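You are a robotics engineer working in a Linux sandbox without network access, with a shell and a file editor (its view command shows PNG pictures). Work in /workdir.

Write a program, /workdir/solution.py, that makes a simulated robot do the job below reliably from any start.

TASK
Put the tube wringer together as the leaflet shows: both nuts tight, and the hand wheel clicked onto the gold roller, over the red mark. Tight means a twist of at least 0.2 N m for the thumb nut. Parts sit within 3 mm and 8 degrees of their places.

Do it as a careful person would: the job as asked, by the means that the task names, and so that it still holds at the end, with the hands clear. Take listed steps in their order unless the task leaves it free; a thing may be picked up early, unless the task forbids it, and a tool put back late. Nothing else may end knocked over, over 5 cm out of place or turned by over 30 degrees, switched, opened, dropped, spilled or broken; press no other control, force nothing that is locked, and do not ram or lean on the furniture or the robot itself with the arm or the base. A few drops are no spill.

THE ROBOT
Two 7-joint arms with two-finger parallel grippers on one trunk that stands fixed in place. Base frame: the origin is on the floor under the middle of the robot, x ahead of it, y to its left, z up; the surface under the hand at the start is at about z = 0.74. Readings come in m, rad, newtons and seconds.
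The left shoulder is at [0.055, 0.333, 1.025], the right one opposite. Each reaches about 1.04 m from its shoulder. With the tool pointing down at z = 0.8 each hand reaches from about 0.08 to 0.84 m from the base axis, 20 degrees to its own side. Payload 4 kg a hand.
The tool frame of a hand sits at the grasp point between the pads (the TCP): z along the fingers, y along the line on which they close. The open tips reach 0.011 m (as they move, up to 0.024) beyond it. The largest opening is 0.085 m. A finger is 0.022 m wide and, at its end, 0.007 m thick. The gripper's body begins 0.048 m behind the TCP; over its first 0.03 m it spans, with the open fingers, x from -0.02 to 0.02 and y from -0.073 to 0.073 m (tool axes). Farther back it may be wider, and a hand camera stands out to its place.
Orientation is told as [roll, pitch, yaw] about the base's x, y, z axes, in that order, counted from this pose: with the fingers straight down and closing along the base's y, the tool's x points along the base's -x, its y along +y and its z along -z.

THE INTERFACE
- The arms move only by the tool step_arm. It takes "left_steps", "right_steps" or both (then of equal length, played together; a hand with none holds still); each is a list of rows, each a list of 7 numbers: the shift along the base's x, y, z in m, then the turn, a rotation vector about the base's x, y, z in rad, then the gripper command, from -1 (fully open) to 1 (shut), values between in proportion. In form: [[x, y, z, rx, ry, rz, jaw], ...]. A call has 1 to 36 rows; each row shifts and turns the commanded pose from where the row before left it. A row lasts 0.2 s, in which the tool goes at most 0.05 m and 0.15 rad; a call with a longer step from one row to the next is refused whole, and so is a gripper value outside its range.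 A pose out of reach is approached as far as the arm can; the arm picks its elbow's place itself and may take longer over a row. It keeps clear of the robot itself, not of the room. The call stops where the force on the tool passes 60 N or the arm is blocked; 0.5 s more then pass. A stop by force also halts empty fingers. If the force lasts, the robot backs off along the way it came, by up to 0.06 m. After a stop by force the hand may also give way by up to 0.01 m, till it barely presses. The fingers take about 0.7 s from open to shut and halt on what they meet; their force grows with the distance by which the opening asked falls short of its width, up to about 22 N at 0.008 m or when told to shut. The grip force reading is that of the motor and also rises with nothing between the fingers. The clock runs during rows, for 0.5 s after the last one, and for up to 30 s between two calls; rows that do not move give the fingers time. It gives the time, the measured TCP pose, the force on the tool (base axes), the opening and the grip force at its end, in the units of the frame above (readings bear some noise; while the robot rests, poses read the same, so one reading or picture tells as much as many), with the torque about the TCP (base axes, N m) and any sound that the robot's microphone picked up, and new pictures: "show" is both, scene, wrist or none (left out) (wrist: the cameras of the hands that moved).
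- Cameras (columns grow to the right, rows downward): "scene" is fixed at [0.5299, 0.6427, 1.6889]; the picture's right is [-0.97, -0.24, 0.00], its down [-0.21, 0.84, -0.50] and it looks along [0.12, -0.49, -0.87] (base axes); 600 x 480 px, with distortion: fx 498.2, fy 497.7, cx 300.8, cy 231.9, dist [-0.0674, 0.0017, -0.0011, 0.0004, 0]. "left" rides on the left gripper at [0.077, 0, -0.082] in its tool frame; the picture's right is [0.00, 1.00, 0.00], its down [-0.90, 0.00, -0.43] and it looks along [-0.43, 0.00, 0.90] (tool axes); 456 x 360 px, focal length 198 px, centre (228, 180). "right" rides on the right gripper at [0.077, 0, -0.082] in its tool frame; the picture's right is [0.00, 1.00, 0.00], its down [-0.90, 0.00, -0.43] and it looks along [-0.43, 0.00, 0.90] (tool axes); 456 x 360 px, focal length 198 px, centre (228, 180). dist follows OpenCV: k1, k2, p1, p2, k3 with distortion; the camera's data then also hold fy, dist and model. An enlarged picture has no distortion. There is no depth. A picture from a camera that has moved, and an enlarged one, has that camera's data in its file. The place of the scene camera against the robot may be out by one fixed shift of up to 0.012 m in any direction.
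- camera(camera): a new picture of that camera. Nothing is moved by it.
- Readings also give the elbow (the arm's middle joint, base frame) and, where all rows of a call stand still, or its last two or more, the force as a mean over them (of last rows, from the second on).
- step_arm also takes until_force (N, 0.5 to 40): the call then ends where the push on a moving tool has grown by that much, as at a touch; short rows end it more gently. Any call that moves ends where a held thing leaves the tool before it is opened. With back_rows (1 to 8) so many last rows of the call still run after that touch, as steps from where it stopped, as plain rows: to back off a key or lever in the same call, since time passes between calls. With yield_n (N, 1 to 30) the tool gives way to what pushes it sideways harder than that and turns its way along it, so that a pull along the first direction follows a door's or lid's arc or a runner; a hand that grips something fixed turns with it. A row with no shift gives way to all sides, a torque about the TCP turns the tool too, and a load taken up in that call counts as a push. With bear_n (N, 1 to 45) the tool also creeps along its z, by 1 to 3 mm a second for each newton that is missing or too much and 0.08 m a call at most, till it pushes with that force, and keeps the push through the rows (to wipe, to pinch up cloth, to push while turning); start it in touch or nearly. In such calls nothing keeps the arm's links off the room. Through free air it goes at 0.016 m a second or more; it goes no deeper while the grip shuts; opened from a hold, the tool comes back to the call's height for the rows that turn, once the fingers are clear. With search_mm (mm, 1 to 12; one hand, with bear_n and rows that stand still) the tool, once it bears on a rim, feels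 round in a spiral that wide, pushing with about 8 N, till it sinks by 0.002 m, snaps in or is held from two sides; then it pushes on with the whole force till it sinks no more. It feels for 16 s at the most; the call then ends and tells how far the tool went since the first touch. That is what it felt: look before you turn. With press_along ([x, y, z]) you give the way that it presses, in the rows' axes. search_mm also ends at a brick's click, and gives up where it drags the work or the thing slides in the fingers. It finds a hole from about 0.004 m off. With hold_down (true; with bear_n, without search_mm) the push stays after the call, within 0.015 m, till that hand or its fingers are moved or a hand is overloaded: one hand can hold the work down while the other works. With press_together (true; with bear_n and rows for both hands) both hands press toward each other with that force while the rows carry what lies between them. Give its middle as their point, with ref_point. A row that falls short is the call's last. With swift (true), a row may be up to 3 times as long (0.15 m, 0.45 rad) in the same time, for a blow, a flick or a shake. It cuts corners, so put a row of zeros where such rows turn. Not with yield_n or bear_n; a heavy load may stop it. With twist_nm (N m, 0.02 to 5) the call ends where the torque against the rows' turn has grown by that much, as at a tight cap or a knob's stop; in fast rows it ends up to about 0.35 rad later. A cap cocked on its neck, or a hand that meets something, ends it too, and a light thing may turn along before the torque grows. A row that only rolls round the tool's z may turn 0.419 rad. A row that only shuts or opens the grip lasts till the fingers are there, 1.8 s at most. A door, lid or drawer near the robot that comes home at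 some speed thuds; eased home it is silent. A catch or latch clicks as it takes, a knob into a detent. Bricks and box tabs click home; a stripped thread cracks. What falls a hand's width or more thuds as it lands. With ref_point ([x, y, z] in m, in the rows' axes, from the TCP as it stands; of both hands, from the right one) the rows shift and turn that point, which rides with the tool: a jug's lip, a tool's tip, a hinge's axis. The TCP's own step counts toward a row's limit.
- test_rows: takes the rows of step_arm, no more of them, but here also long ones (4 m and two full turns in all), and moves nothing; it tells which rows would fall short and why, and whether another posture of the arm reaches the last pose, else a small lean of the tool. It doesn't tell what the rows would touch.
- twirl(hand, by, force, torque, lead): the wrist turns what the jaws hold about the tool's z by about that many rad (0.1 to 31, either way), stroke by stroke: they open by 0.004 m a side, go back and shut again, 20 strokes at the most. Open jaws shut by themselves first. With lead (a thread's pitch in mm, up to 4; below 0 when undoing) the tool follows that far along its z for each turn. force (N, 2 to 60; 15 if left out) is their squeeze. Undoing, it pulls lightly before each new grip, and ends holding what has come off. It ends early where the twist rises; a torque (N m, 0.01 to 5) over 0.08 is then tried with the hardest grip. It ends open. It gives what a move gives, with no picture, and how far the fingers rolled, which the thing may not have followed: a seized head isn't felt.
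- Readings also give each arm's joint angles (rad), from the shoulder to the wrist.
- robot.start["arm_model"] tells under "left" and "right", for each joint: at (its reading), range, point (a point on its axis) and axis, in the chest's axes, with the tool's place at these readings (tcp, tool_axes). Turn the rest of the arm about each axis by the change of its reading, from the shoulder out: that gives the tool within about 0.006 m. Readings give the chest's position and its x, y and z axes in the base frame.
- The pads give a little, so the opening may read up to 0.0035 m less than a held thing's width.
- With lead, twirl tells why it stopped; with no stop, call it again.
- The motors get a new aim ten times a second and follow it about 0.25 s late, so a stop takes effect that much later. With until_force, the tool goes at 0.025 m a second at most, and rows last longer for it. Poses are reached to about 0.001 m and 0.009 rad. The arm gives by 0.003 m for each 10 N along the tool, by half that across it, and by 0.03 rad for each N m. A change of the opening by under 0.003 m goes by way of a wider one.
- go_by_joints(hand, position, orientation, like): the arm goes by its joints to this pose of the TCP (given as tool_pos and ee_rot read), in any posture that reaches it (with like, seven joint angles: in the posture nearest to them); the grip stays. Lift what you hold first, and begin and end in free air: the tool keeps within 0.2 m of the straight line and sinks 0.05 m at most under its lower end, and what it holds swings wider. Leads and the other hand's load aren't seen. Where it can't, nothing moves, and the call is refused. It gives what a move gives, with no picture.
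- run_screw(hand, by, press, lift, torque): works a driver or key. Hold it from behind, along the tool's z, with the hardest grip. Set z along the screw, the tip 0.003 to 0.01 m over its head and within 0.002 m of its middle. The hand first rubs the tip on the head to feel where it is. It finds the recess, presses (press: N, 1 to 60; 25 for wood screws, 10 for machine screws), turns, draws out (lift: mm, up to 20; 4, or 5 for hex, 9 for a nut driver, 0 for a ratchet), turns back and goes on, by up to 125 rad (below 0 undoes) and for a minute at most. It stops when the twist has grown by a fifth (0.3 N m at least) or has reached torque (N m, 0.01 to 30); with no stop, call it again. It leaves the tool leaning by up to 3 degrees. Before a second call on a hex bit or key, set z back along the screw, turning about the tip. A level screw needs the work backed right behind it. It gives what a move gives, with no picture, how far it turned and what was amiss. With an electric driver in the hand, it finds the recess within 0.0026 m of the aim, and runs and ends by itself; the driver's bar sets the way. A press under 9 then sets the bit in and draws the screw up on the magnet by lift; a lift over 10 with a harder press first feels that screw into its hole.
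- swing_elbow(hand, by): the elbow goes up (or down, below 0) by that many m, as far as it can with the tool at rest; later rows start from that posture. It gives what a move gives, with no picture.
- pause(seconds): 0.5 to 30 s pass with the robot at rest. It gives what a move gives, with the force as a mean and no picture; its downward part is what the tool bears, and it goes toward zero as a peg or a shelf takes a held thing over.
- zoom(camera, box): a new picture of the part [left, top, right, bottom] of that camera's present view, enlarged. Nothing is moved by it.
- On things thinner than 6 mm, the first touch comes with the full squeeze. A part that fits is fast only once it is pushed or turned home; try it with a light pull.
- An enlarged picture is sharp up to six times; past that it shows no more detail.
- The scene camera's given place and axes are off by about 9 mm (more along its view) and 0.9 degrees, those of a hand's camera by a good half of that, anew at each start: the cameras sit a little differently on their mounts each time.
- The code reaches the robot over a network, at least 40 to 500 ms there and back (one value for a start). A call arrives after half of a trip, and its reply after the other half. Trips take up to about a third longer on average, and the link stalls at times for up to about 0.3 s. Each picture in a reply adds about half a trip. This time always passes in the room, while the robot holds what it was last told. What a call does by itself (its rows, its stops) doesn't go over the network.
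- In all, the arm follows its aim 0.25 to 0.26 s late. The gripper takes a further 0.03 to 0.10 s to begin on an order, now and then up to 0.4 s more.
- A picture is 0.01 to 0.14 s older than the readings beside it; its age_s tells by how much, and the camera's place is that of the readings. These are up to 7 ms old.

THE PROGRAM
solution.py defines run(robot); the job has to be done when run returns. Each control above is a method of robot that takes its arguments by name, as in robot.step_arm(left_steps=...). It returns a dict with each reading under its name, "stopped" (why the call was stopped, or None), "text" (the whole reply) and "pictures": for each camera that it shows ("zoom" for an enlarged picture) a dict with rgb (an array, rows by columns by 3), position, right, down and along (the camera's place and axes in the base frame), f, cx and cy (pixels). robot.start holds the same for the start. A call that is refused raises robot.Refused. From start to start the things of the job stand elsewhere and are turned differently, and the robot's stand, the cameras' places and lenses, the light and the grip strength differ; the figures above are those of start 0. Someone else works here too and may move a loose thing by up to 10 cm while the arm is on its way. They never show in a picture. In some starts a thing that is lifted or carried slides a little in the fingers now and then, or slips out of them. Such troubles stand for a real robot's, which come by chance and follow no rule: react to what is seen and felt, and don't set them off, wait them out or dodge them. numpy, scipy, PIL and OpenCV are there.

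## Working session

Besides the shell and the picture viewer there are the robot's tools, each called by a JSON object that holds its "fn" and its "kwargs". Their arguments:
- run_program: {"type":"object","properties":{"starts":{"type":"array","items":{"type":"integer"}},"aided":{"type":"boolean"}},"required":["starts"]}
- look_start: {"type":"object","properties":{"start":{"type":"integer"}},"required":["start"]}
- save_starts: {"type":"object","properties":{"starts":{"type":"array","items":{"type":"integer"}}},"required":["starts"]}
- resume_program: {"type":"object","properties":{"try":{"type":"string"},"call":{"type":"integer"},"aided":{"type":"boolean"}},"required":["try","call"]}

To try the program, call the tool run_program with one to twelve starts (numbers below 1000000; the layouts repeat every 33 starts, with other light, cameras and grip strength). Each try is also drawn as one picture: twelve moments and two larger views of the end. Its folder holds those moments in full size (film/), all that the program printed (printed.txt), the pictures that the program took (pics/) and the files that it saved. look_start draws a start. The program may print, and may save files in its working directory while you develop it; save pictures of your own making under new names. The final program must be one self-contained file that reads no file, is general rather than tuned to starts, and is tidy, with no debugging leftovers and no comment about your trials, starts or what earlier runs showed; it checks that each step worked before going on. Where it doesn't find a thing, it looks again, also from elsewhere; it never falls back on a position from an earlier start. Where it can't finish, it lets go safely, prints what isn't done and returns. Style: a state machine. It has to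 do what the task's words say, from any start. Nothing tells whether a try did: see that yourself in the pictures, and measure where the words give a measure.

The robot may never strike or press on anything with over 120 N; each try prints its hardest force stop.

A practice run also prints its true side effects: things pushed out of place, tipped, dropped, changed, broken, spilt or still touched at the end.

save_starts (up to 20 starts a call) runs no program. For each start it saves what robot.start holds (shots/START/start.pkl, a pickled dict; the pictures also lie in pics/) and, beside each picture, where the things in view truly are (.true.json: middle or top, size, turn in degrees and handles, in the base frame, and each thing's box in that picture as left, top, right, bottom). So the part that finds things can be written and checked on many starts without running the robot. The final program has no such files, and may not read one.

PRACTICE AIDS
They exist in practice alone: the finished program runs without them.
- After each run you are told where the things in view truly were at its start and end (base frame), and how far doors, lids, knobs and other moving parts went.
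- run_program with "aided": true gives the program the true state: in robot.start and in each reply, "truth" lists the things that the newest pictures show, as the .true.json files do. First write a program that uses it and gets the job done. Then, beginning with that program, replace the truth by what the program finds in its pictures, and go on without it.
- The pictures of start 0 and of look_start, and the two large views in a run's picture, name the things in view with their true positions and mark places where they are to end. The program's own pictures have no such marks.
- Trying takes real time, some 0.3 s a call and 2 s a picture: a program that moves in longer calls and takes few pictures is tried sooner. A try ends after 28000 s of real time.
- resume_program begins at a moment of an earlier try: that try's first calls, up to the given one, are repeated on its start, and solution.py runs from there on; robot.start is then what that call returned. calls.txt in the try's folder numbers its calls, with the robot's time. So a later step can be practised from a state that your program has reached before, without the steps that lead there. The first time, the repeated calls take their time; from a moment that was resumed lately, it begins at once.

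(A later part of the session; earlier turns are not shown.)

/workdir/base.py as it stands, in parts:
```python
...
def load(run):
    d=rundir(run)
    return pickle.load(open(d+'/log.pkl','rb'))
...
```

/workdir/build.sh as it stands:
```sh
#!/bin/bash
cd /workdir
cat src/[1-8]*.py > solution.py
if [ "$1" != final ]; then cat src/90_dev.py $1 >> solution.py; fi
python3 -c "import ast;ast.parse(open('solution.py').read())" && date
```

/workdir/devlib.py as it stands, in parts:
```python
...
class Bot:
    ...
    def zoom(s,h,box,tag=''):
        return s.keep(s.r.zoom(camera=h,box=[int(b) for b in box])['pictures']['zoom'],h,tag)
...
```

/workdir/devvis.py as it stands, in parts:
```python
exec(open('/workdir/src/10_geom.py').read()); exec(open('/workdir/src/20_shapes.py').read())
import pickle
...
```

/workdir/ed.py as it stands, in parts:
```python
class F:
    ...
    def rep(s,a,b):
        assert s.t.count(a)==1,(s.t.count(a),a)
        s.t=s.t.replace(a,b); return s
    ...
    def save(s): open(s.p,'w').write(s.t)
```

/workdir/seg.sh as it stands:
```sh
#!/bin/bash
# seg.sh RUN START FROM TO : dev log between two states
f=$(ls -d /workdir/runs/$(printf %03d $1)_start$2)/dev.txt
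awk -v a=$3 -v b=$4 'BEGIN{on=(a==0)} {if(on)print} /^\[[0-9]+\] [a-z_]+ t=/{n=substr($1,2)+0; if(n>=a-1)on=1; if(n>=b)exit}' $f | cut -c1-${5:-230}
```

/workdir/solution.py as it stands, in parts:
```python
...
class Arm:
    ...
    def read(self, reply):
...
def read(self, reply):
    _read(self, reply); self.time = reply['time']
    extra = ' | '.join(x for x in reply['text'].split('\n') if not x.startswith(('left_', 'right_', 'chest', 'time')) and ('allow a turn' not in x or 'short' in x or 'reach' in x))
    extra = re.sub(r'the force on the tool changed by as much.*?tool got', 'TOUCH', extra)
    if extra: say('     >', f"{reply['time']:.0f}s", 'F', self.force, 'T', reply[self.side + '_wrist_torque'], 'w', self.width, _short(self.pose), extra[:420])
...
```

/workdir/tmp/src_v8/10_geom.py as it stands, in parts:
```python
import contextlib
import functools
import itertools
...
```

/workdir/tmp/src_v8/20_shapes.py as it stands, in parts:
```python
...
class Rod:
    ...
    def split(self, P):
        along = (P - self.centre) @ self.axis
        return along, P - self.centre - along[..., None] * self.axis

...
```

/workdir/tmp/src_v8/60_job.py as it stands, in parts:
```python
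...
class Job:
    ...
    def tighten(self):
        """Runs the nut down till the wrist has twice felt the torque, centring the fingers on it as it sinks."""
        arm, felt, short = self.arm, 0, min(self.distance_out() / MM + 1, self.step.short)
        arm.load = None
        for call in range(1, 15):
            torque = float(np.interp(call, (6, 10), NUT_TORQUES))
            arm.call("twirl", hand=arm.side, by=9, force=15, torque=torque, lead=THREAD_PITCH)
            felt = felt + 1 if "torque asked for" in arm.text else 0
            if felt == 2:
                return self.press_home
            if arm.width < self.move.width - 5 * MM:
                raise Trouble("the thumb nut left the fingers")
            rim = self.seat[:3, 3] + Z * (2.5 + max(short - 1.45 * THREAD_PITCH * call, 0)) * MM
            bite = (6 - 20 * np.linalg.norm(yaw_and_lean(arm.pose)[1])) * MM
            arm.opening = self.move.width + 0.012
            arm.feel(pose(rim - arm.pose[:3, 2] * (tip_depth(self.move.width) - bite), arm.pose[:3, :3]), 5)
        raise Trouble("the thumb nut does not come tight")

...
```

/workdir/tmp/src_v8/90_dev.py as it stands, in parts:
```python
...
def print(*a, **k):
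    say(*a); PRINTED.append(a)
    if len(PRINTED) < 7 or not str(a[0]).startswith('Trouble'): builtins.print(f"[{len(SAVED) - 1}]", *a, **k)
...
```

```bash
cd /workdir; ./seg.sh 27 40 42 59 330; cat runs/027_start40/calls.txt | tail -60 | cut -c1-220
```

```text
    view#47 true [([0.596, 0.026, 0.871], 91.0), ([0.776, 0.163, 0.747], -7.0)]
    fit#47 NUT s=0.77 (0.5965,0.0262,0.8709,150.2) d=[ 0.22 -0.03  0.22] [-0.15  0.85 -0.  ] 
    fit#47 NUT s=0.79 (0.5971,0.0259,0.8717,150.2) d=[-0.44 -0.09  1.04] [-0.26  2.   -0.  ] 
     > 518s F [ 0.3 -0.7  0.2] T [0.06, 0.01, 0.01] w 0.0257 (0.5966,0.0262,0.8782,-30.1) stopped in row 7 (left hand): TOUCH
    feel [-0.54 -0.41 12.51] -> [-0.24 -0.21  6.71] F [ 0.3 -0.7  0.2]
[42] insert t=518 cpu=0.1 
     > 553s F [ 0.3 -0.3  0.8] T [-0.01, 0.01, 0.0] w 0.0388 (0.5962,0.0264,0.8758,173.9) fingers rolled: 9.006 | strokes: 4
    feel [-0.32  0.05 -3.61] -> [0.28 0.05 0.49] F [ 0.1  0.  -0.3]
     > 599s F [-0.2 -0.1  0.9] T [-0.03, -0.03, 0.02] w 0.038 (0.5963,0.0266,0.8800,-161.8) fingers rolled: 9.006 | strokes: 4
    feel [-0.1   0.12  1.87] -> [-0.1   0.22 -0.23] F [-0.7 -0.4  0.6]
     > 645s F [-1.  -0.2  0.5] T [0.01, -0.02, 0.0] w 0.0376 (0.5959,0.0267,0.8788,-137.5) fingers rolled: 9.006 | strokes: 4
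    feel [-0.43  0.05  1.97] -> [-0.23 -0.15 -0.43] F [ 0.1  0.3 -0.6]
     > 691s F [ 0.  -1.   0.7] T [-0.01, 0.01, 0.02] w 0.038 (0.5961,0.0269,0.8755,-113.6) fingers rolled: 9.006 | strokes: 4
    feel [-0.01  0.18 -0.07] -> [-0.31 -0.82  0.83] F [0.4 1.4 0.6]
     > 730s F [-0.1 -0.1 -0.1] T [-0.01, -0.03, 0.01] w 0.0381 (0.5959,0.0272,0.8772,-78.4) fingers rolled: 2.548 | strokes: 5 | stopped: the twist at the wrist rose to the torque asked for
    feel [-0.37  0.39  2.48] -> [ 0.43  0.09 -0.32] F [ 0.7  0.  -0.2]
     > 747s F [-0.4  0.3  0. ] T [0.0, 0.0, -0.01] w 0.0381 (0.5960,0.0277,0.8750,-78.6) fingers rolled: 0.96 | strokes: 2 | stopped: the twist at the wrist rose to the torque asked for
[43] tighten t=747 cpu=0.2 
     > 755s F [0.9 0.7 0.7] T [-0.02, 0.02, -0.03] w 0.0 (0.5975,0.0292,0.8849,-78.6) stopped in row 11 (left hand): TOUCH
    feel [ 0.6  1.5 24.7] -> [1.5 1.5 9.1] F [0.9 0.7 0.7]
[44] press_home t=757 cpu=0.0 
[45] choose t=757 cpu=0.3 thumb nut/0 1.04 (0.7765,0.1625,0.7470,-0.0) left cost 1.09 lean 3/3 spot None
    view#48 true [([0.597, 0.026, 0.853], 67.0), ([0.776, 0.163, 0.747], -7.0)]
    spot#49 0 0.99 (0.7762,0.1627,0.7470,0.0); 0 0.81 (0.7757,0.1592,0.7550,0.0)
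[46] approach t=762 cpu=0.1 
    feel [-0.76  2.09 29.13] -> [-0.86 -1.91 -1.07] F [ 1.   0.3 -0.4]
    feel [-238.56  140.98 -105.5 ] -> [-237.72  142.51  -84.6 ] F [ 0.1  1.  -1.1]
[47] pick t=771 cpu=0.0 w 0.0257 q [ 0.2   1.36 -0.14  0.27  0.11  1.48  0.64]
[48] carry_over t=783 cpu=0.3 w 0.0257 q [ 0.59  1.11 -0.08  0.51  0.07  1.48  0.06]
    view#50 true [([0.597, 0.026, 0.853], 67.0), ([0.636, -0.076, 0.87], 3.0)]
    fit#50 NUT s=0.78 (0.6357,-0.0756,0.8702,140.2) d=[ 0.42 -0.07  0.24] [ 0.03  0.68 -0.  ] 
    fit#50 NUT s=0.79 (0.6361,-0.0760,0.8709,140.2) d=[-0.08 -0.06  0.86] [0.1  1.59 0.  ] 
     > 793s F [ 0.3  0.2 -0.1] T [0.06, -0.07, 0.06] w 0.0255 (0.6349,-0.0759,0.8810,-40.2) stopped in row 7 (left hand): TOUCH
    feel [-0.3  -1.51 13.14] -> [-0.43 -0.52  7.24] F [ 0.3  0.2 -0.1]
[49] insert t=793 cpu=0.1 
     > 828s F [ 0.8  0.4 -0.5] T [0.03, -0.04, -0.01] w 0.0391 (0.6348,-0.0756,0.8795,164.4) fingers rolled: 9.006 | strokes: 4
    feel [-0.02  0.07  0.26] -> [-0.02  0.07  0.26] F [-0.3  1.6 -0.3]
     > 874s F [-0.3 -0.4 -0.4] T [-0.01, 0.02, 0.0] w 0.0382 (0.6343,-0.0756,0.8786,-171.4) fingers rolled: 9.006 | strokes: 4
    feel [-0.51 -0.01  0.75] -> [ 0.69 -0.31  0.45] F [-0.2 -0.1  0. ]
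     > 920s F [ 0.6  0.  -1.3] T [0.01, -0.02, -0.01] w 0.0383 (0.6345,-0.0753,0.8767,-146.9) fingers rolled: 9.006 | strokes: 4
    feel [-0.35  0.18  0.23] -> [ 0.45 -0.22  0.33] F [ 0.6  0.4 -0.3]
     > 966s F [0.3 0.1 0.2] T [0.0, 0.0, 0.01] w 0.0383 (0.6353,-0.0747,0.8754,-123.1) fingers rolled: 9.006 | strokes: 4
    feel [0.57 0.63 0.2 ] -> [-0.23  0.63  0.2 ] F [0.2 0.2 0.4]
     > 1002s F [ 0.3  0.2 -0.7] T [-0.06, -0.03, 0.03] w 0.0381 (0.6336,-0.0750,0.8752,-22.3) fingers rolled: 2.007 | strokes: 4 | stopped: the twist at the wrist rose to the torque asked for
    feel [-1.13  0.56  0.98] -> [ 0.17  0.26 -0.12] F [ 0.1  0.5 -0.2]
     > 1016s F [ 0.2 -0.8  0. ] T [0.0, 0.02, 0.02] w 0.0382 (0.6346,-0.0754,0.8743,-24.5) fingers rolled: 0.017 | strokes: 2 | stopped: the twist at the wrist rose to the torque asked for
[50] tighten t=1016 cpu=0.2 
     > 1024s F [-0.7  0.3  0.5] T [-0.02, -0.02, -0.01] w 0.0 (0.6339,-0.0749,0.8846,-24.5) stopped in row 12 (left hand): TOUCH
    feel [-0.3  1.3 26.4] -> [-0.7  0.5  9.1] F [-0.7  0.3  0.5]
[51] press_home t=1025 cpu=0.0 
[52] choose t=1031 cpu=0.2 hand wheel/0 0.86 (0.7675,-0.2084,0.7688,-91.5) right cost 1.08 lean 17/16 spot None
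    view#51 true [([0.768, -0.208, 0.769], 178.0)]
    spot#52 0 0.76 (0.7676,-0.2081,0.7688,-91.5); 0 0.66 (0.7705,-0.2041,0.7608,-91.6); 0 0.43 (0.7682,-0.1924,0.7688,-91.6); 0 0.40 (0.7744,-0.1811,0.7608,84.6)
[53] approach t=1038 cpu=1.3 
    feel [-3.98 -7.48 28.47] -> [ 0.62 -0.68  0.07] F [ 0.9  0.5 -0.5]
    feel [103.89 151.99  -6.56] -> [103.59 151.59  13.34] F [-0.7  0.4 -0.6]
[54] pick t=1050 cpu=0.0 w 0.0421 q [ 0.03  1.11 -0.06  0.84 -0.25  1.06 -1.52]
[55] carry_over t=1055 cpu=0.1 w 0.0417 q [ 0.15  0.9  -0.1   1.38 -0.27  0.82 -1.61]
    view#53 true [([0.616, -0.124, 0.775], 175.0)]
    fit#53 WHEEL s=0.56 (0.6156,-0.1239,0.7759,-90.3) d=[-0.61 -0.13  0.73] [-0.   -0.5  -0.08] 
    fit#53 WHEEL s=0.56 (0.6156,-0.1240,0.7760,-90.3) d=[-0.52 -0.14  0.81] [-0.   -0.65 -0.13] 
    fit#53 WHEEL s=0.38 (0.6155,-0.1187,0.7760,89.6) d=[-0.75  0.13  0.17] [-0.   -0.76 -0.15] 
     > 1064s F [ 0.5 -1.8 -1.9] T [-0.06, 0.0, -0.07] w 0.0417 (0.6153,-0.1047,0.7877,-90.0) heard: snap | stopped in row 14 (right hand): TOUCH
    feel [17.17  0.44  0.3 ] -> [-1.21 -0.87  0.06] F [ 0.5 -1.8 -1.9]
[56] insert t=1064 cpu=0.1 
     > 1066s F [-0.1 -1.2 -2.7] T [-0.04, 0.03, 0.04] w 0.0417 (0.6156,-0.1045,0.7884,-90.0) stopped in row 4 (right hand): TOUCH
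    feel [-1.21 -0.87  0.06] -> [-1.41 -0.57  0.76] F [-0.1 -1.2 -2.7]
[57] click_on t=1066 cpu=0.0 
     > 1075s F [-0.5 -1.6  0.5] T [0.01, 0.0, 0.02] w 0.0 (0.6166,-0.1311,0.7898,-89.9) stopped in row 12 (right hand): TOUCH
    feel [  0.11 -26.1   -0.  ] -> [ 1.01 -8.2   1.4 ] F [-0.5 -1.6  0.5]
[58] press_home t=1077 cpu=0.0 
    feel [ 1.7 -4.  26.9] -> [-1.3  4.   4.1] F [0.  0.5 1.3]
     > 1105s F [-0.4  0.9 -0.9] T [0.01, -0.04, 0.02] w 0.0384 (0.5954,0.0314,0.8785,-79.3) fingers rolled: 0.017 | strokes: 2 | stopped: the twist at the wrist rose to the torque asked for
retest fingers rolled: 0.017 strokes: 2 stopped: the twist at the wrist rose to the torque asked for
    feel [ 1.1 -1.7 29.2] -> [0.3 0.7 0.7] F [ 0.4 -0.7  0.8]
     > 1139s F [-0.2  0.   0. ] T [0.01, -0.01, -0.02] w 0.0384 (0.6338,-0.0764,0.8750,-126.6) fingers rolled: 1.501 | strokes: 4
retest fingers rolled: 1.501 strokes: 4
The tube wringer is assembled.
[59] finish t=1148 cpu=0.0 
258 829.9 s step_arm
259 874.4 s twirl
260 875.9 s step_arm
261 920.4 s twirl
262 921.9 s step_arm
263 966.3 s twirl
264 967.8 s step_arm
265 1002.4 s twirl
266 1003.9 s step_arm
267 1015.7 s twirl
268 1016.7 s step_arm
269 1018.1 s step_arm
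270 1019.5 s step_arm
271 1020.7 s step_arm
272 1023.8 s step_arm
273 1025.2 s step_arm
274 1026.8 s step_arm
275 1031.3 s go_by_joints
276 1036.0 s step_arm
277 1036.3 s zoom
278 1038.5 s step_arm
279 1038.8 s zoom
280 1041.6 s step_arm
281 1043.6 s step_arm
282 1044.6 s step_arm
283 1045.6 s step_arm
284 1046.6 s step_arm
285 1048.5 s step_arm
286 1050.4 s step_arm
287 1053.8 s step_arm
288 1055.0 s step_arm
289 1055.3 s zoom
290 1056.5 s step_arm
291 1057.5 s step_arm
292 1058.6 s step_arm
293 1059.6 s step_arm
294 1060.6 s step_arm
295 1064.5 s step_arm
296 1066.1 s step_arm
297 1067.3 s step_arm
298 1068.9 s step_arm
299 1070.3 s step_arm
300 1071.9 s step_arm
301 1075.3 s step_arm
302 1076.9 s step_arm
303 1078.7 s step_arm
304 1085.6 s go_by_joints
305 1090.0 s step_arm
306 1093.6 s step_arm
307 1105.0 s twirl
308 1106.5 s step_arm
309 1107.7 s step_arm
310 1110.6 s step_arm
311 1114.5 s step_arm
312 1138.7 s twirl
313 1140.2 s step_arm
314 1141.4 s step_arm
315 1142.8 s step_arm
316 1147.1 s go_by_joints
317 1148.3 s go_by_joints
```

```bash
cd /workdir; python3 - <<'E'
import pickle
for s in (40,172):
    L=pickle.load(open(f'runs/027_start{s}/log.pkl','rb'))
    for i,l in list(enumerate(L))[-6:]:
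        print(s,i,l['state'],[(t['centre'],t['yaw']) for t in (l['truth'] or []) if 'nut' in t['name']])
E
grep -h "rolled" runs/027_start*/dev.txt | grep -v "9.0\|retest" | sed 's/.*fingers rolled/rolled/' | awk '{print $2,$5,$7}' | paste -sd' ' | fold -w 200
```

```text
40 48 approach [([0.597, 0.026, 0.853], 67.0), ([0.776, 0.163, 0.747], -7.0)]
40 49 approach [([0.597, 0.026, 0.853], 67.0), ([0.776, 0.163, 0.747], -7.0)]
40 50 insert [([0.597, 0.026, 0.853], 67.0), ([0.636, -0.076, 0.87], 3.0)]
40 51 approach [([0.597, 0.026, 0.853], 67.0), ([0.635, -0.076, 0.853], -22.0)]
40 52 approach [([0.597, 0.026, 0.853], 67.0), ([0.635, -0.076, 0.853], -22.0)]
40 53 insert [([0.597, 0.026, 0.853], 67.0), ([0.635, -0.076, 0.853], -22.0)]
172 79 approach [([0.597, 0.026, 0.853], 62.0), ([0.776, 0.163, 0.747], -7.0)]
172 80 approach [([0.597, 0.026, 0.853], 62.0), ([0.776, 0.163, 0.747], -7.0)]
172 81 insert [([0.597, 0.026, 0.853], 62.0), ([0.636, -0.076, 0.872], 3.0)]
172 82 approach [([0.597, 0.026, 0.853], 62.0), ([0.635, -0.076, 0.853], -22.0)]
172 83 approach [([0.597, 0.026, 0.853], 62.0), ([0.635, -0.076, 0.853], -22.0)]
172 84 insert [([0.597, 0.026, 0.853], 62.0), ([0.635, -0.076, 0.853], -22.0)]
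0.035 2 stopped: 2.443 3 stopped: 0.035 2 stopped: 0.017 2 stopped: 0.035 2 stopped: 0.017 2 stopped: 0.017 2 stopped: 2.443 3 stopped: 0.384 2 stopped: 2.531 3 stopped: 0.035 2 stopped: 0.017 2 stopp
ed: 0.017 2 stopped: 1.658 3 stopped: 0.0 2 stopped: 0.017 2 stopped: 0.0 2 stopped: 2.025 3 stopped: 1.85 4 stopped: 0.0 2 stopped: 0.035 2 stopped: 2.548 3 stopped: 0.0 2 stopped: 2.409 3 stopped: 0
.035 2 stopped: 1.693 3 stopped: 0.367 2 stopped: 0.017 2 stopped: 1.728 3 stopped: 0.017 2 stopped: 0.0 2 stopped: 0.0 2 stopped: 2.007 4 stopped: 0.017 2 stopped: 0.017 2 stopped: 1.501 4  2.094 4 s
topped: 0.017 2 stopped: 0.017 2 stopped: 0.017 2 stopped: 0.0 2 stopped:
```

```bash
cd /workdir; python3 - <<'E'
from ed import F
F('10_geom.py').rep('import contextlib\n', '''"""Puts the tube wringer together: rollers, pressure blocks, bridge, thumb nuts, hand wheel.

The frame and the parts are found by fitting their outlines to the pictures of the hand cameras.
The work is a state machine (class Job):

    start -> find_frame -> survey -> choose -> approach -> pick -> carry_over -> insert
          -> tighten (a nut) or click_on (the wheel) -> press_home -> choose ...

A part that has fallen over, or lies awkwardly, goes from pick to set_down and is gripped anew.
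Any trouble leads to recover, and from there to put_back, feel_place or survey (and search_frame).
"""
import contextlib
''').save()
F('60_job.py').rep('''            if felt == 2:
                return self.press_home
''','''            if felt == 2:
                print(f"A thumb nut is tight to {torque:.2f} N m.")
                return self.press_home
''').save()
E
./build.sh final; awk 'length>120{print FILENAME": "FNR": "length}' solution.py; python3 -m pyflakes solution.py 2>&1 | head; python3 - <<'E'
import ast,re,collections
src=open('/workdir/solution.py').read(); t=ast.parse(src)
words=collections.Counter(re.findall(r'[A-Za-z_]\w*',src))
names=set()
for n in ast.walk(t):
    if isinstance(n,(ast.FunctionDef,ast.ClassDef)): names.add(n.name)
    elif isinstance(n,ast.Name) and isinstance(n.ctx,ast.Store): names.add(n.id)
    elif isinstance(n,ast.Attribute) and isinstance(n.ctx,ast.Store): names.add(n.attr)
    elif isinstance(n,ast.alias): names.add(n.asname or n.name)
    elif isinstance(n,ast.arg): names.add(n.arg)
print([n for n in names if words[n]<2])
# unused locals / args
for f in ast.walk(t):
    if isinstance(f,ast.FunctionDef):
        st={n.id for n in ast.walk(f) if isinstance(n,ast.Name) and isinstance(n.ctx,ast.Store)}|{a.arg for a in f.args.args}
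        ld={n.id for n in ast.walk(f) if isinstance(n,ast.Name) and isinstance(n.ctx,ast.Load)}
        u=st-ld-{'_','self'}
        if u: print(f.name,u)
st={n.attr for n in ast.walk(t) if isinstance(n,ast.Attribute) and isinstance(n.ctx,ast.Store)}
ld={n.attr for n in ast.walk(t) if isinstance(n,ast.Attribute) and isinstance(n.ctx,ast.Load)}
print(st-ld)
E
grep -n "truth\|open(\|pickle" solution.py; wc solution.py
```

```text
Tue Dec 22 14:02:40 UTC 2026
python3.13: No module named pyflakes
[]
greenness {'b'}
redness {'b'}
greyness {'g'}
set()
 1676  9827 78440 solution.py
```

{"fn": "run_program", "kwargs": {"starts": [20,21,22,23,24,25,26,27,28,29]}}

```text
start 20: the program ran to its end; ended at 893 s after 273 calls; force stops 0; side effects: none; picture: runs/028_start20/film.png
truly, at the start (base frame, m): gold roller middle [0.642, -0.178, 0.761], turned 8.0 degrees; silver roller middle [0.703, -0.2, 0.761], turned -22.0 degrees; pressure block middle [0.708, 0.266, 0.755], turned -157.0 degrees; pressure block middle [0.739, 0.016, 0.755], turned -129.0 degrees; wringer bridge middle [0.544, 0.287, 0.752], turned 145.0 degrees; hand wheel middle [0.767, -0.236, 0.769], turned 150.0 degrees; thumb nut middle [0.588, 0.12, 0.747], turned -142.0 degrees; thumb nut middle [0.565, -0.055, 0.747], turned -102.0 degrees; roller rest middle [0.708, -0.203, 0.746], turned -120.0 degrees
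truly, at the end (base frame, m): gold roller middle [0.666, 0.015, 0.775], turned 178.0 degrees; silver roller middle [0.666, 0.026, 0.801], turned 179.0 degrees; pressure block middle [0.666, 0.076, 0.821], turned -180.0 degrees; pressure block middle [0.666, -0.026, 0.821], turned -180.0 degrees; wringer bridge middle [0.667, 0.025, 0.849], turned 90.0 degrees; hand wheel middle [0.666, -0.053, 0.775], turned -180.0 degrees; thumb nut middle [0.685, -0.026, 0.853], turned -89.0 degrees; thumb nut middle [0.647, 0.076, 0.853], turned -105.0 degrees; blue painting middle [0.576, -0.55, 0.748], turned -86.0 degrees
A thumb nut is tight to 0.28 N m.
A thumb nut is tight to 0.28 N m.
The tube wringer is assembled.

start 21: the program ran to its end; ended at 887 s after 247 calls; force stops 0; side effects: none; picture: runs/028_start21/film.png
truly, at the start (base frame, m): gold roller middle [0.64, -0.273, 0.761], turned 47.0 degrees; silver roller middle [0.702, -0.251, 0.761], turned 18.0 degrees; pressure block middle [0.737, 0.214, 0.755], turned 116.0 degrees; pressure block middle [0.583, 0.017, 0.755], turned -5.0 degrees; wringer bridge middle [0.548, 0.113, 0.752], turned -112.0 degrees; hand wheel middle [0.774, -0.238, 0.769], turned -170.0 degrees; thumb nut middle [0.657, 0.234, 0.747], turned -56.0 degrees; thumb nut middle [0.811, 0.344, 0.747], turned 143.0 degrees; roller rest middle [0.707, -0.25, 0.746], turned -80.0 degrees
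truly, at the end (base frame, m): gold roller middle [0.667, 0.015, 0.775], turned 39.0 degrees; silver roller middle [0.667, 0.025, 0.801], turned 8.0 degrees; pressure block middle [0.666, 0.076, 0.821], turned 90.0 degrees; pressure block middle [0.666, -0.026, 0.821], turned -90.0 degrees; wringer bridge middle [0.667, 0.026, 0.849], turned 90.0 degrees; hand wheel middle [0.667, -0.053, 0.775], turned 180.0 degrees; thumb nut middle [0.647, 0.076, 0.853], turned -2.0 degrees; thumb nut middle [0.685, -0.026, 0.853], turned 78.0 degrees; blue painting middle [0.576, -0.55, 0.748], turned -86.0 degrees
A thumb nut is tight to 0.28 N m.
A thumb nut is tight to 0.28 N m.
The tube wringer is assembled.

start 22: the program ran to its end; ended at 1063 s after 275 calls; force stops 0; side effects: none; picture: runs/028_start22/film.png
truly, at the start (base frame, m): gold roller middle [0.618, -0.259, 0.761], turned 34.0 degrees; silver roller middle [0.684, -0.251, 0.761], turned 5.0 degrees; pressure block middle [0.734, 0.156, 0.755], turned -142.0 degrees; pressure block middle [0.56, -0.13, 0.755], turned 139.0 degrees; wringer bridge middle [0.618, 0.148, 0.752], turned -102.0 degrees; hand wheel middle [0.756, -0.255, 0.769], turned 177.0 degrees; thumb nut middle [0.729, 0.064, 0.747], turned 168.0 degrees; thumb nut middle [0.803, 0.007, 0.747], turned 13.0 degrees; roller rest middle [0.689, -0.251, 0.746], turned -93.0 degrees
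truly, at the end (base frame, m): gold roller middle [0.717, -0.085, 0.775], turned 0.0 degrees; silver roller middle [0.717, -0.074, 0.801], turned 0.0 degrees; pressure block middle [0.716, -0.126, 0.821], turned -180.0 degrees; pressure block middle [0.716, -0.024, 0.821], turned -180.0 degrees; wringer bridge middle [0.717, -0.076, 0.849], turned -90.0 degrees; hand wheel middle [0.717, -0.153, 0.775], turned 180.0 degrees; thumb nut middle [0.697, -0.024, 0.853], turned 4.0 degrees; thumb nut middle [0.735, -0.126, 0.853], turned -99.0 degrees; blue painting middle [0.626, -0.65, 0.748], turned -86.0 degrees
A thumb nut is tight to 0.28 N m.
A thumb nut is tight to 0.28 N m.
The tube wringer is assembled.

start 23: the program ran to its end; ended at 912 s after 261 calls; force stops 0; side effects: none; picture: runs/028_start23/film.png
truly, at the start (base frame, m): gold roller middle [0.425, -0.241, 0.761], turned 28.0 degrees; silver roller middle [0.491, -0.24, 0.761], turned -1.0 degrees; pressure block middle [0.714, 0.276, 0.755], turned 105.0 degrees; pressure block middle [0.706, 0.033, 0.755], turned -153.0 degrees; wringer bridge middle [0.433, 0.26, 0.752], turned -100.0 degrees; hand wheel middle [0.563, -0.251, 0.769], turned 171.0 degrees; thumb nut middle [0.604, 0.178, 0.747], turned -92.0 degrees; thumb nut middle [0.457, 0.072, 0.747], turned -95.0 degrees; roller rest middle [0.496, -0.241, 0.746], turned -99.0 degrees
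truly, at the end (base frame, m): gold roller middle [0.566, -0.035, 0.775], turned 178.0 degrees; silver roller middle [0.566, -0.024, 0.801], turned 178.0 degrees; pressure block middle [0.566, -0.076, 0.821], turned 0.0 degrees; wringer bridge middle [0.566, -0.025, 0.849], turned 90.0 degrees; hand wheel middle [0.567, -0.103, 0.775], turned -180.0 degrees; thumb nut middle [0.547, 0.026, 0.853], turned -39.0 degrees; thumb nut middle [0.585, -0.076, 0.853], turned -46.0 degrees; blue painting middle [0.476, -0.6, 0.748], turned -86.0 degrees; crimson swatch middle [0.554, 0.627, 0.75], turned -96.0 degrees; green painting middle [0.606, -0.6, 0.748], turned -93.0 degrees; roller rest middle [0.496, -0.241, 0.746], turned -99.0 degrees; navy swatch middle [0.623, 0.628, 0.75], turned -96.0 degrees; mint swatch middle [0.554, 0.712, 0.75], turned -90.0 degrees
A thumb nut is tight to 0.28 N m.
A thumb nut is tight to 0.28 N m.
The tube wringer is assembled.

start 24: the program ran to its end; ended at 1043 s after 321 calls; force stops 0; side effects: none; picture: runs/028_start24/film.png
truly, at the start (base frame, m): gold roller middle [0.418, -0.101, 0.761], turned 18.0 degrees; silver roller middle [0.483, -0.112, 0.761], turned -12.0 degrees; pressure block middle [0.379, 0.303, 0.755], turned 106.0 degrees; pressure block middle [0.739, 0.111, 0.755], turned 31.0 degrees; wringer bridge middle [0.657, 0.411, 0.752], turned -145.0 degrees; hand wheel middle [0.552, -0.137, 0.769], turned 160.0 degrees; thumb nut middle [0.674, 0.26, 0.747], turned 104.0 degrees; thumb nut middle [0.479, 0.029, 0.747], turned 77.0 degrees; roller rest middle [0.488, -0.114, 0.746], turned -110.0 degrees
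truly, at the end (base frame, m): gold roller middle [0.567, 0.115, 0.775], turned 1.0 degrees; silver roller middle [0.566, 0.126, 0.801], turned 1.0 degrees; pressure block middle [0.566, 0.176, 0.821], turned 90.0 degrees; pressure block middle [0.566, 0.074, 0.821], turned 90.0 degrees; wringer bridge middle [0.566, 0.124, 0.849], turned 90.0 degrees; hand wheel middle [0.567, 0.047, 0.775], turned 180.0 degrees; thumb nut middle [0.585, 0.074, 0.853], turned 154.0 degrees; thumb nut middle [0.547, 0.176, 0.853], turned 129.0 degrees; blue painting middle [0.476, -0.45, 0.748], turned -86.0 degrees; green painting middle [0.606, -0.45, 0.748], turned -93.0 degrees
A thumb nut is tight to 0.28 N m.
Trouble: the part left the fingers
A thumb nut is tight to 0.28 N m.
The tube wringer is assembled.

start 25: the program ran to its end; ended at 813 s after 224 calls; force stops 0; side effects: none; picture: runs/028_start25/film.png
truly, at the start (base frame, m): gold roller middle [0.455, -0.136, 0.761], turned 48.0 degrees; silver roller middle [0.517, -0.113, 0.761], turned 19.0 degrees; pressure block middle [0.375, 0.006, 0.755], turned 47.0 degrees; pressure block middle [0.629, 0.22, 0.755], turned 104.0 degrees; wringer bridge middle [0.579, 0.308, 0.752], turned 87.0 degrees; hand wheel middle [0.589, -0.099, 0.769], turned -169.0 degrees; thumb nut middle [0.587, 0.031, 0.747], turned -13.0 degrees; thumb nut middle [0.377, 0.234, 0.747], turned -141.0 degrees; roller rest middle [0.522, -0.112, 0.746], turned -79.0 degrees
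truly, at the end (base frame, m): gold roller middle [0.515, 0.065, 0.775], turned 180.0 degrees; silver roller middle [0.515, 0.074, 0.801], turned 180.0 degrees; pressure block middle [0.516, 0.024, 0.821], turned 0.0 degrees; pressure block middle [0.516, 0.126, 0.821], turned 90.0 degrees; wringer bridge middle [0.516, 0.075, 0.849], turned -90.0 degrees; hand wheel middle [0.515, -0.003, 0.775], turned 180.0 degrees; thumb nut middle [0.535, 0.024, 0.853], turned -100.0 degrees; thumb nut middle [0.497, 0.126, 0.853], turned 123.0 degrees; blue painting middle [0.426, -0.5, 0.748], turned -86.0 degrees; green painting middle [0.556, -0.5, 0.748], turned -93.0 degrees; crimson swatch middle [0.504, 0.727, 0.75], turned -96.0 degrees
A thumb nut is tight to 0.28 N m.
A thumb nut is tight to 0.28 N m.
The tube wringer is assembled.

start 26: the program ran to its end; ended at 893 s after 240 calls; force stops 0; side effects: none; picture: runs/028_start26/film.png
truly, at the start (base frame, m): gold roller middle [0.462, -0.182, 0.761], turned 19.0 degrees; silver roller middle [0.527, -0.191, 0.761], turned -10.0 degrees; pressure block middle [0.741, 0.099, 0.755], turned -154.0 degrees; pressure block middle [0.528, 0.368, 0.755], turned -105.0 degrees; wringer bridge middle [0.481, 0.027, 0.752], turned 46.0 degrees; hand wheel middle [0.596, -0.214, 0.769], turned 162.0 degrees; thumb nut middle [0.695, -0.138, 0.747], turned 169.0 degrees; thumb nut middle [0.541, 0.253, 0.747], turned 111.0 degrees; roller rest middle [0.532, -0.193, 0.746], turned -108.0 degrees; blue painting middle [0.526, -0.5, 0.748], turned -86.0 degrees; green painting middle [0.656, -0.5, 0.748], turned -93.0 degrees
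truly, at the end (base frame, m): gold roller middle [0.617, 0.065, 0.775], turned 1.0 degrees; silver roller middle [0.616, 0.076, 0.801], turned 0.0 degrees; pressure block middle [0.616, 0.024, 0.821], turned -90.0 degrees; pressure block middle [0.616, 0.126, 0.821], turned -180.0 degrees; wringer bridge middle [0.617, 0.074, 0.849], turned -90.0 degrees; hand wheel middle [0.617, -0.003, 0.775], turned 180.0 degrees; thumb nut middle [0.635, 0.024, 0.853], turned -132.0 degrees; thumb nut middle [0.597, 0.126, 0.853], turned 165.0 degrees; blue painting middle [0.526, -0.5, 0.748], turned -86.0 degrees
A thumb nut is tight to 0.28 N m.
A thumb nut is tight to 0.28 N m.
The tube wringer is assembled.

start 27: the program ran to its end; ended at 1537 s after 481 calls; force stops 0; side effects: none; picture: runs/028_start27/film.png
truly, at the start (base frame, m): gold roller middle [0.533, -0.252, 0.761], turned 47.0 degrees; silver roller middle [0.596, -0.231, 0.761], turned 17.0 degrees; pressure block middle [0.478, -0.101, 0.755], turned 146.0 degrees; pressure block middle [0.586, 0.313, 0.755], turned -175.0 degrees; wringer bridge middle [0.535, 0.024, 0.752], turned -11.0 degrees; hand wheel middle [0.668, -0.219, 0.769], turned -171.0 degrees; thumb nut middle [0.805, -0.114, 0.747], turned 179.0 degrees; thumb nut middle [0.824, 0.139, 0.747], turned 24.0 degrees; roller rest middle [0.601, -0.23, 0.746], turned -81.0 degrees
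truly, at the end (base frame, m): gold roller middle [0.666, 0.015, 0.775], turned 1.0 degrees; silver roller middle [0.667, 0.026, 0.801], turned 1.0 degrees; pressure block middle [0.666, 0.076, 0.821], turned 90.0 degrees; pressure block middle [0.666, -0.026, 0.821], turned -180.0 degrees; wringer bridge middle [0.665, 0.025, 0.849], turned -90.0 degrees; hand wheel middle [0.667, -0.053, 0.775], turned -180.0 degrees; thumb nut middle [0.685, -0.026, 0.853], turned -169.0 degrees; thumb nut middle [0.647, 0.076, 0.853], turned -61.0 degrees; blue painting middle [0.576, -0.55, 0.748], turned -86.0 degrees
Trouble: the part left the fingers
Trouble: the part left the fingers
Trouble: the part left the fingers
A thumb nut is tight to 0.28 N m.
Trouble: the arm fell short
A thumb nut is tight to 0.28 N m.
The tube wringer is assembled.

start 28: the program ran to its end; ended at 899 s after 279 calls; force stops 0; side effects: none; picture: runs/028_start28/film.png
truly, at the start (base frame, m): gold roller middle [0.582, -0.215, 0.761], turned 11.0 degrees; silver roller middle [0.645, -0.234, 0.761], turned -19.0 degrees; pressure block middle [0.56, -0.09, 0.755], turned -18.0 degrees; pressure block middle [0.844, 0.248, 0.755], turned -44.0 degrees; wringer bridge middle [0.628, 0.218, 0.752], turned 127.0 degrees; hand wheel middle [0.71, -0.267, 0.769], turned 153.0 degrees; thumb nut middle [0.752, -0.063, 0.747], turned 49.0 degrees; thumb nut middle [0.763, 0.185, 0.747], turned -171.0 degrees; roller rest middle [0.649, -0.236, 0.746], turned -117.0 degrees
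truly, at the end (base frame, m): gold roller middle [0.667, -0.035, 0.775], turned 2.0 degrees; pressure block middle [0.666, 0.026, 0.821], turned -90.0 degrees; wringer bridge middle [0.666, -0.025, 0.849], turned 90.0 degrees; hand wheel middle [0.667, -0.103, 0.775], turned 180.0 degrees; thumb nut middle [0.685, -0.076, 0.853], turned -159.0 degrees; thumb nut middle [0.647, 0.026, 0.853], turned -115.0 degrees; blue painting middle [0.576, -0.6, 0.748], turned -86.0 degrees
A thumb nut is tight to 0.28 N m.
A thumb nut is tight to 0.28 N m.
The tube wringer is assembled.

start 29: the program ran to its end; ended at 838 s after 264 calls; force stops 0; side effects: none; picture: runs/028_start29/film.png
truly, at the start (base frame, m): gold roller middle [0.392, -0.301, 0.761], turned 61.0 degrees; silver roller middle [0.447, -0.265, 0.761], turned 32.0 degrees; pressure block middle [0.592, -0.081, 0.755], turned 66.0 degrees; pressure block middle [0.397, 0.202, 0.755], turned -166.0 degrees; wringer bridge middle [0.489, 0.178, 0.752], turned 85.0 degrees; hand wheel middle [0.513, -0.235, 0.769], turned -156.0 degrees; thumb nut middle [0.4, 0.001, 0.747], turned -160.0 degrees; thumb nut middle [0.596, 0.131, 0.747], turned -165.0 degrees; roller rest middle [0.451, -0.263, 0.746], turned -66.0 degrees; tube wringer leaflet middle [0.812, 0.035, 0.873], turned -88.0 degrees
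truly, at the end (base frame, m): gold roller middle [0.516, -0.035, 0.775], turned 180.0 degrees; silver roller middle [0.516, -0.025, 0.801], turned 180.0 degrees; pressure block middle [0.516, -0.076, 0.821], turned 90.0 degrees; pressure block middle [0.516, 0.026, 0.821], turned 180.0 degrees; wringer bridge middle [0.516, -0.026, 0.849], turned -90.0 degrees; hand wheel middle [0.517, -0.103, 0.775], turned -180.0 degrees; thumb nut middle [0.497, 0.026, 0.853], turned -135.0 degrees; thumb nut middle [0.535, -0.076, 0.853], turned -161.0 degrees; blue painting middle [0.426, -0.6, 0.748], turned -86.0 degrees; crimson swatch middle [0.504, 0.627, 0.75], turned -96.0 degrees; green painting middle [0.556, -0.6, 0.748], turned -93.0 degrees; roller rest middle [0.451, -0.263, 0.746], turned -66.0 degrees; navy swatch middle [0.573, 0.628, 0.75], turned -96.0 degrees; mint swatch middle [0.504, 0.712, 0.75], turned -90.0 degrees; orange swatch middle [0.635, 0.626, 0.75], turned -94.0 degrees
A thumb nut is tight to 0.28 N m.
A thumb nut is tight to 0.28 N m.
The tube wringer is assembled.
```

View /workdir/runs/028_start28/film.png

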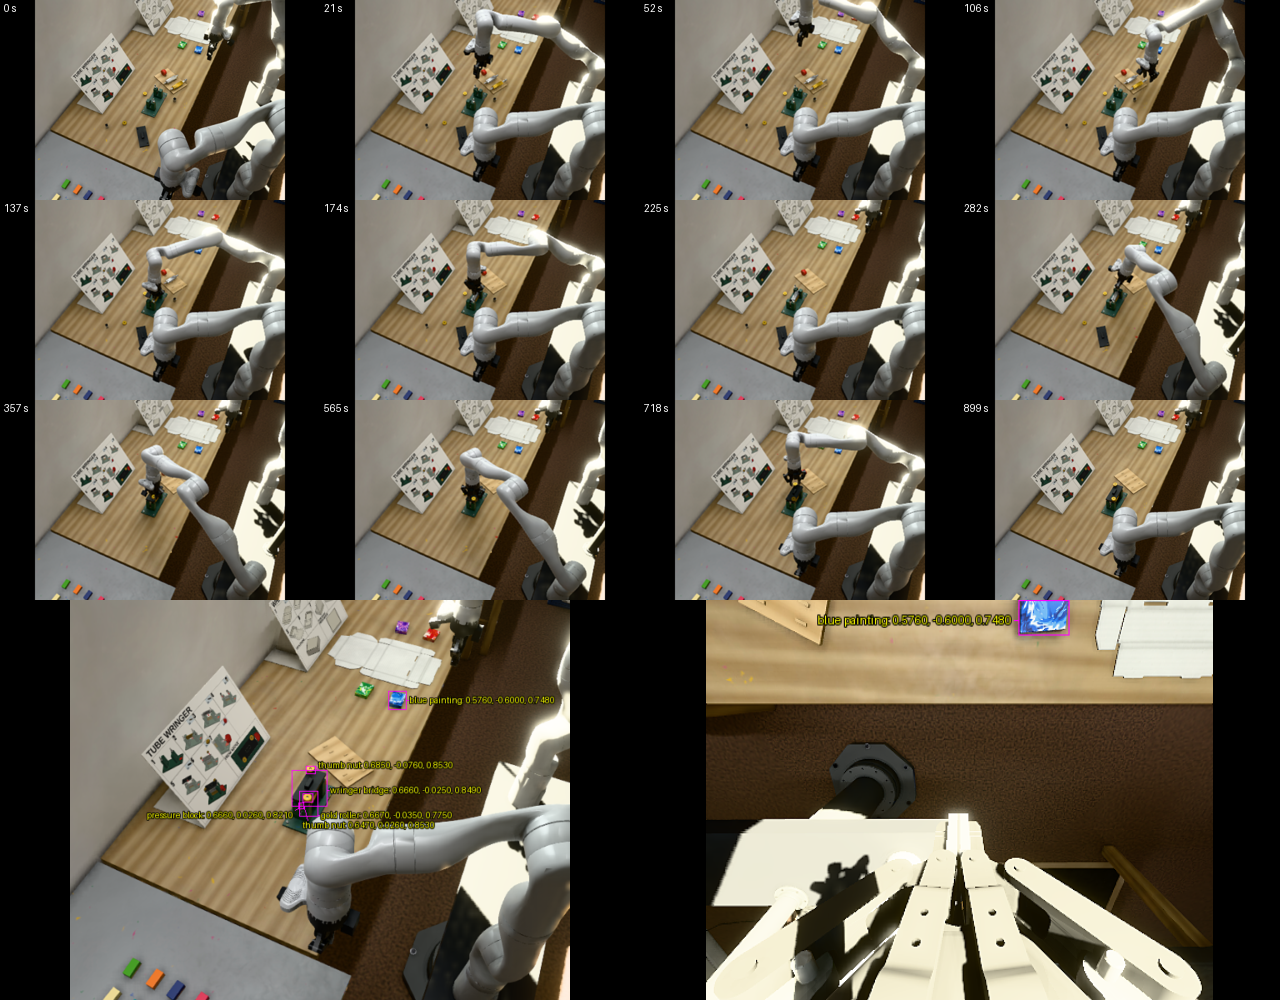

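```bash
cd /workdir; cp solution.py tmp/final_028.py; ls runs/028_start28/pics | tail -12; ls runs/028_start28/film; ls runs/028_start23/pics | tail -8;  cat runs/028_start27/printed.txt; awk '{print $1,$2,$4,$5,$6,$7,$8,$9,$10}' runs/028_start27/calls.txt | sed -n '330,440p' | paste -sd';' | tr -s ' ' | fold -w 220
```

```text
254_zoom.json
254_zoom.png
256_zoom.json
256_zoom.png
264_zoom.json
264_zoom.png
296_zoom.json
296_zoom.png
298_zoom.json
298_zoom.png
308_zoom.json
308_zoom.png
00_0s.png
01_21s.png
02_52s.png
03_106s.png
04_137s.png
05_174s.png
06_225s.png
07_282s.png
08_357s.png
09_565s.png
10_718s.png
11_899s.png
253_zoom.json
253_zoom.png
281_zoom.json
281_zoom.png
283_zoom.json
283_zoom.png
293_zoom.json
293_zoom.png
Trouble: the part left the fingers
Trouble: the part left the fingers
Trouble: the part left the fingers
A thumb nut is tight to 0.28 N m.
Trouble: the arm fell short
A thumb nut is tight to 0.28 N m.
The tube wringer is assembled.
330 819.0 step_arm ;331 820.2 step_arm ;332 821.9 step_arm ;333 826.7 step_arm ;334 827.8 step_arm ;335 827.9 zoom ;336 828.8 step_arm ;337 831.0 step_arm ;338 832.0 step_arm ;339 833.6 step_arm ;340 836.0 step_arm ;341 
836.1 zoom ;342 838.2 step_arm ;343 838.4 zoom ;344 841.1 step_arm ;345 842.9 step_arm ;346 843.8 step_arm ;347 845.0 step_arm ;348 846.7 step_arm ;349 850.7 step_arm ;350 851.5 step_arm ;351 851.6 zoom ;352 852.6 step_a
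rm ;353 853.4 step_arm ;354 854.2 step_arm ;355 856.4 step_arm ;356 891.6 twirl ;357 892.4 step_arm ;358 937.7 twirl ;359 939.0 step_arm ;360 985.5 twirl ;361 986.9 step_arm ;362 1022.1 twirl ;363 1023.4 step_arm ;364 10
48.5 twirl ;365 1049.3 step_arm ;366 1060.8 twirl ;367 1061.8 step_arm ;368 1063.1 step_arm ;369 1064.3 step_arm ;370 1065.3 step_arm ;371 1068.3 step_arm ;372 1069.9 step_arm ;373 1079.2 step_arm ;374 1080.0 step_arm ;3
75 1081.1 step_arm ;376 1082.5 step_arm ;377 1083.3 step_arm ;378 1095.7 go_by_joints ;379 1099.2 step_arm ;380 1099.3 zoom ;381 1105.2 step_arm ;382 1105.3 zoom ;383 1111.6 step_arm ;384 1111.8 zoom ;385 1117.6 step_arm
 ;386 1117.7 zoom ;387 1123.1 step_arm ;388 1123.2 zoom ;389 1129.0 step_arm ;390 1129.2 zoom ;391 1135.9 step_arm ;392 1136.0 zoom ;393 1139.6 step_arm ;394 1139.7 zoom ;395 1143.0 step_arm ;396 1143.1 zoom ;397 1146.6 
step_arm ;398 1146.7 zoom ;399 1182.0 step_arm ;400 1182.1 zoom ;401 1203.8 step_arm ;402 1203.9 zoom ;403 1205.8 step_arm ;404 1205.9 zoom ;405 1209.9 step_arm ;406 1211.7 step_arm ;407 1212.5 step_arm ;408 1213.4 step_
arm ;409 1214.6 step_arm ;410 1216.2 step_arm ;411 1221.7 step_arm ;412 1222.9 step_arm ;413 1223.0 zoom ;414 1224.0 step_arm ;415 1226.2 step_arm ;416 1227.7 step_arm ;417 1228.9 step_arm ;418 1231.5 step_arm ;419 1236.
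3 go_by_joints ;420 1241.1 step_arm ;421 1241.3 zoom ;422 1243.5 step_arm ;423 1243.6 zoom ;424 1246.8 step_arm ;425 1248.6 step_arm ;426 1249.4 step_arm ;427 1250.2 step_arm ;428 1251.5 step_arm ;429 1253.1 step_arm ;43
0 1261.3 step_arm ;431 1263.9 step_arm ;432 1264.7 step_arm ;433 1264.8 zoom ;434 1265.8 step_arm ;435 1266.6 step_arm ;436 1267.4 step_arm ;437 1268.2 step_arm ;438 1270.5 step_arm ;439 1315.1 twirl ;440 1315.9 step_arm
 
```

```bash
cd /workdir; python3 - <<'E'
import glob,cv2,numpy as np
rows=[]
for s in (28,23):
    fs=sorted(glob.glob(f'runs/028_start{s}/pics/*_zoom.png'))[-10:]
    print([f.split('/')[-1] for f in fs])
    rows.append(np.hstack([cv2.resize(cv2.imread(fs[i]),(380,300)) for i in (0,3,6,9)]))
cv2.imwrite('tmp/chk.png',np.vstack(rows))
E
```

```text
['209_zoom.png', '238_zoom.png', '240_zoom.png', '248_zoom.png', '254_zoom.png', '256_zoom.png', '264_zoom.png', '296_zoom.png', '298_zoom.png', '308_zoom.png']
['183_zoom.png', '199_zoom.png', '201_zoom.png', '211_zoom.png', '241_zoom.png', '243_zoom.png', '253_zoom.png', '281_zoom.png', '283_zoom.png', '293_zoom.png']
```

View /workdir/tmp/chk.png

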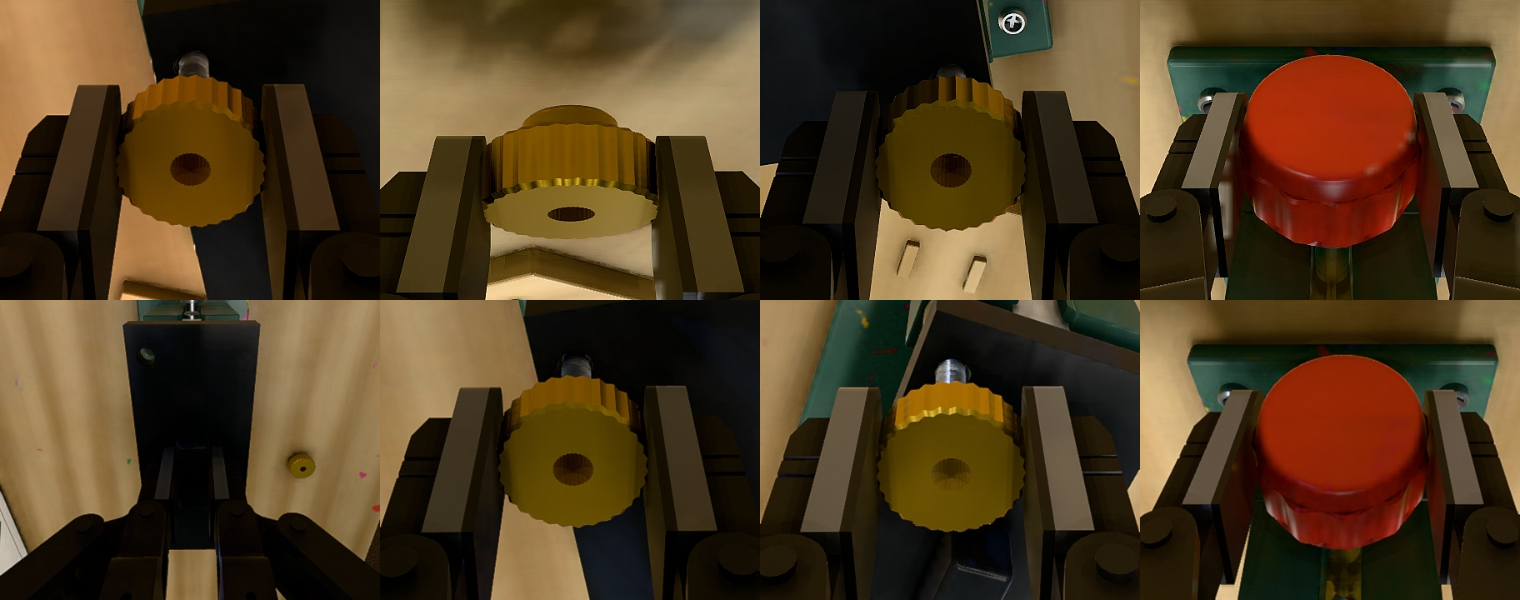

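```bash
cd /workdir; cat resume.sh; tail -1 runs/028_start28/calls.txt; tail -1 runs/028_start23/calls.txt; ls runs/028_start27; cat > tmp/peek.py <<'E'
import numpy as np
from scipy.spatial.transform import Rotation as R
DOWN = np.diag([-1.0, 1.0, -1.0])
def run(robot):
    target = np.array([TX, -0.025, 0.81])
    rot = R.from_rotvec([0, -0.95, 0]).as_matrix() @ R.from_rotvec([0, 0, np.pi]).as_matrix() @ DOWN
    p = target - rot @ (np.array([-np.sin(0.15), 0, np.cos(0.15)]) * 0.27 + [0.0768, 0, -0.081])
    robot.go_by_joints(hand="left", position=p.tolist(), orientation=R.from_matrix(rot @ DOWN).as_euler("xyz").tolist())
    r = robot.zoom(camera="left", box=[128, 50, 328, 208])
    r = robot.camera(camera="left")
    print([(t['name'], t['centre'], t['yaw']) for t in r['truth']])
E
sed 's/TX/0.666/' tmp/peek.py > solution.py
```

```text
#!/bin/bash
# resume.sh RUN:START INDEX [extra files]
cd /workdir; r=$1; i=$2; shift; shift
./build.sh "$*"
python3 - >> solution.py <<P
import pickle,glob,zlib,base64,sys
r,_,s='$r'.partition(':')
d=glob.glob('runs/%03d_start%s'%(int(r),s or '*'))[0]
s=pickle.load(open(d+'/states.pkl','rb'))[$i]
print('\nRESUME =',repr(base64.b64encode(zlib.compress(pickle.dumps(s))).decode()))
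print(d.split('/')[1],'call',s[0],s[1],file=sys.stderr)
P
279 899.1 s go_by_joints
261 912.0 s go_by_joints
calls.txt
film
film.png
pics
printed.txt
solution.py
```

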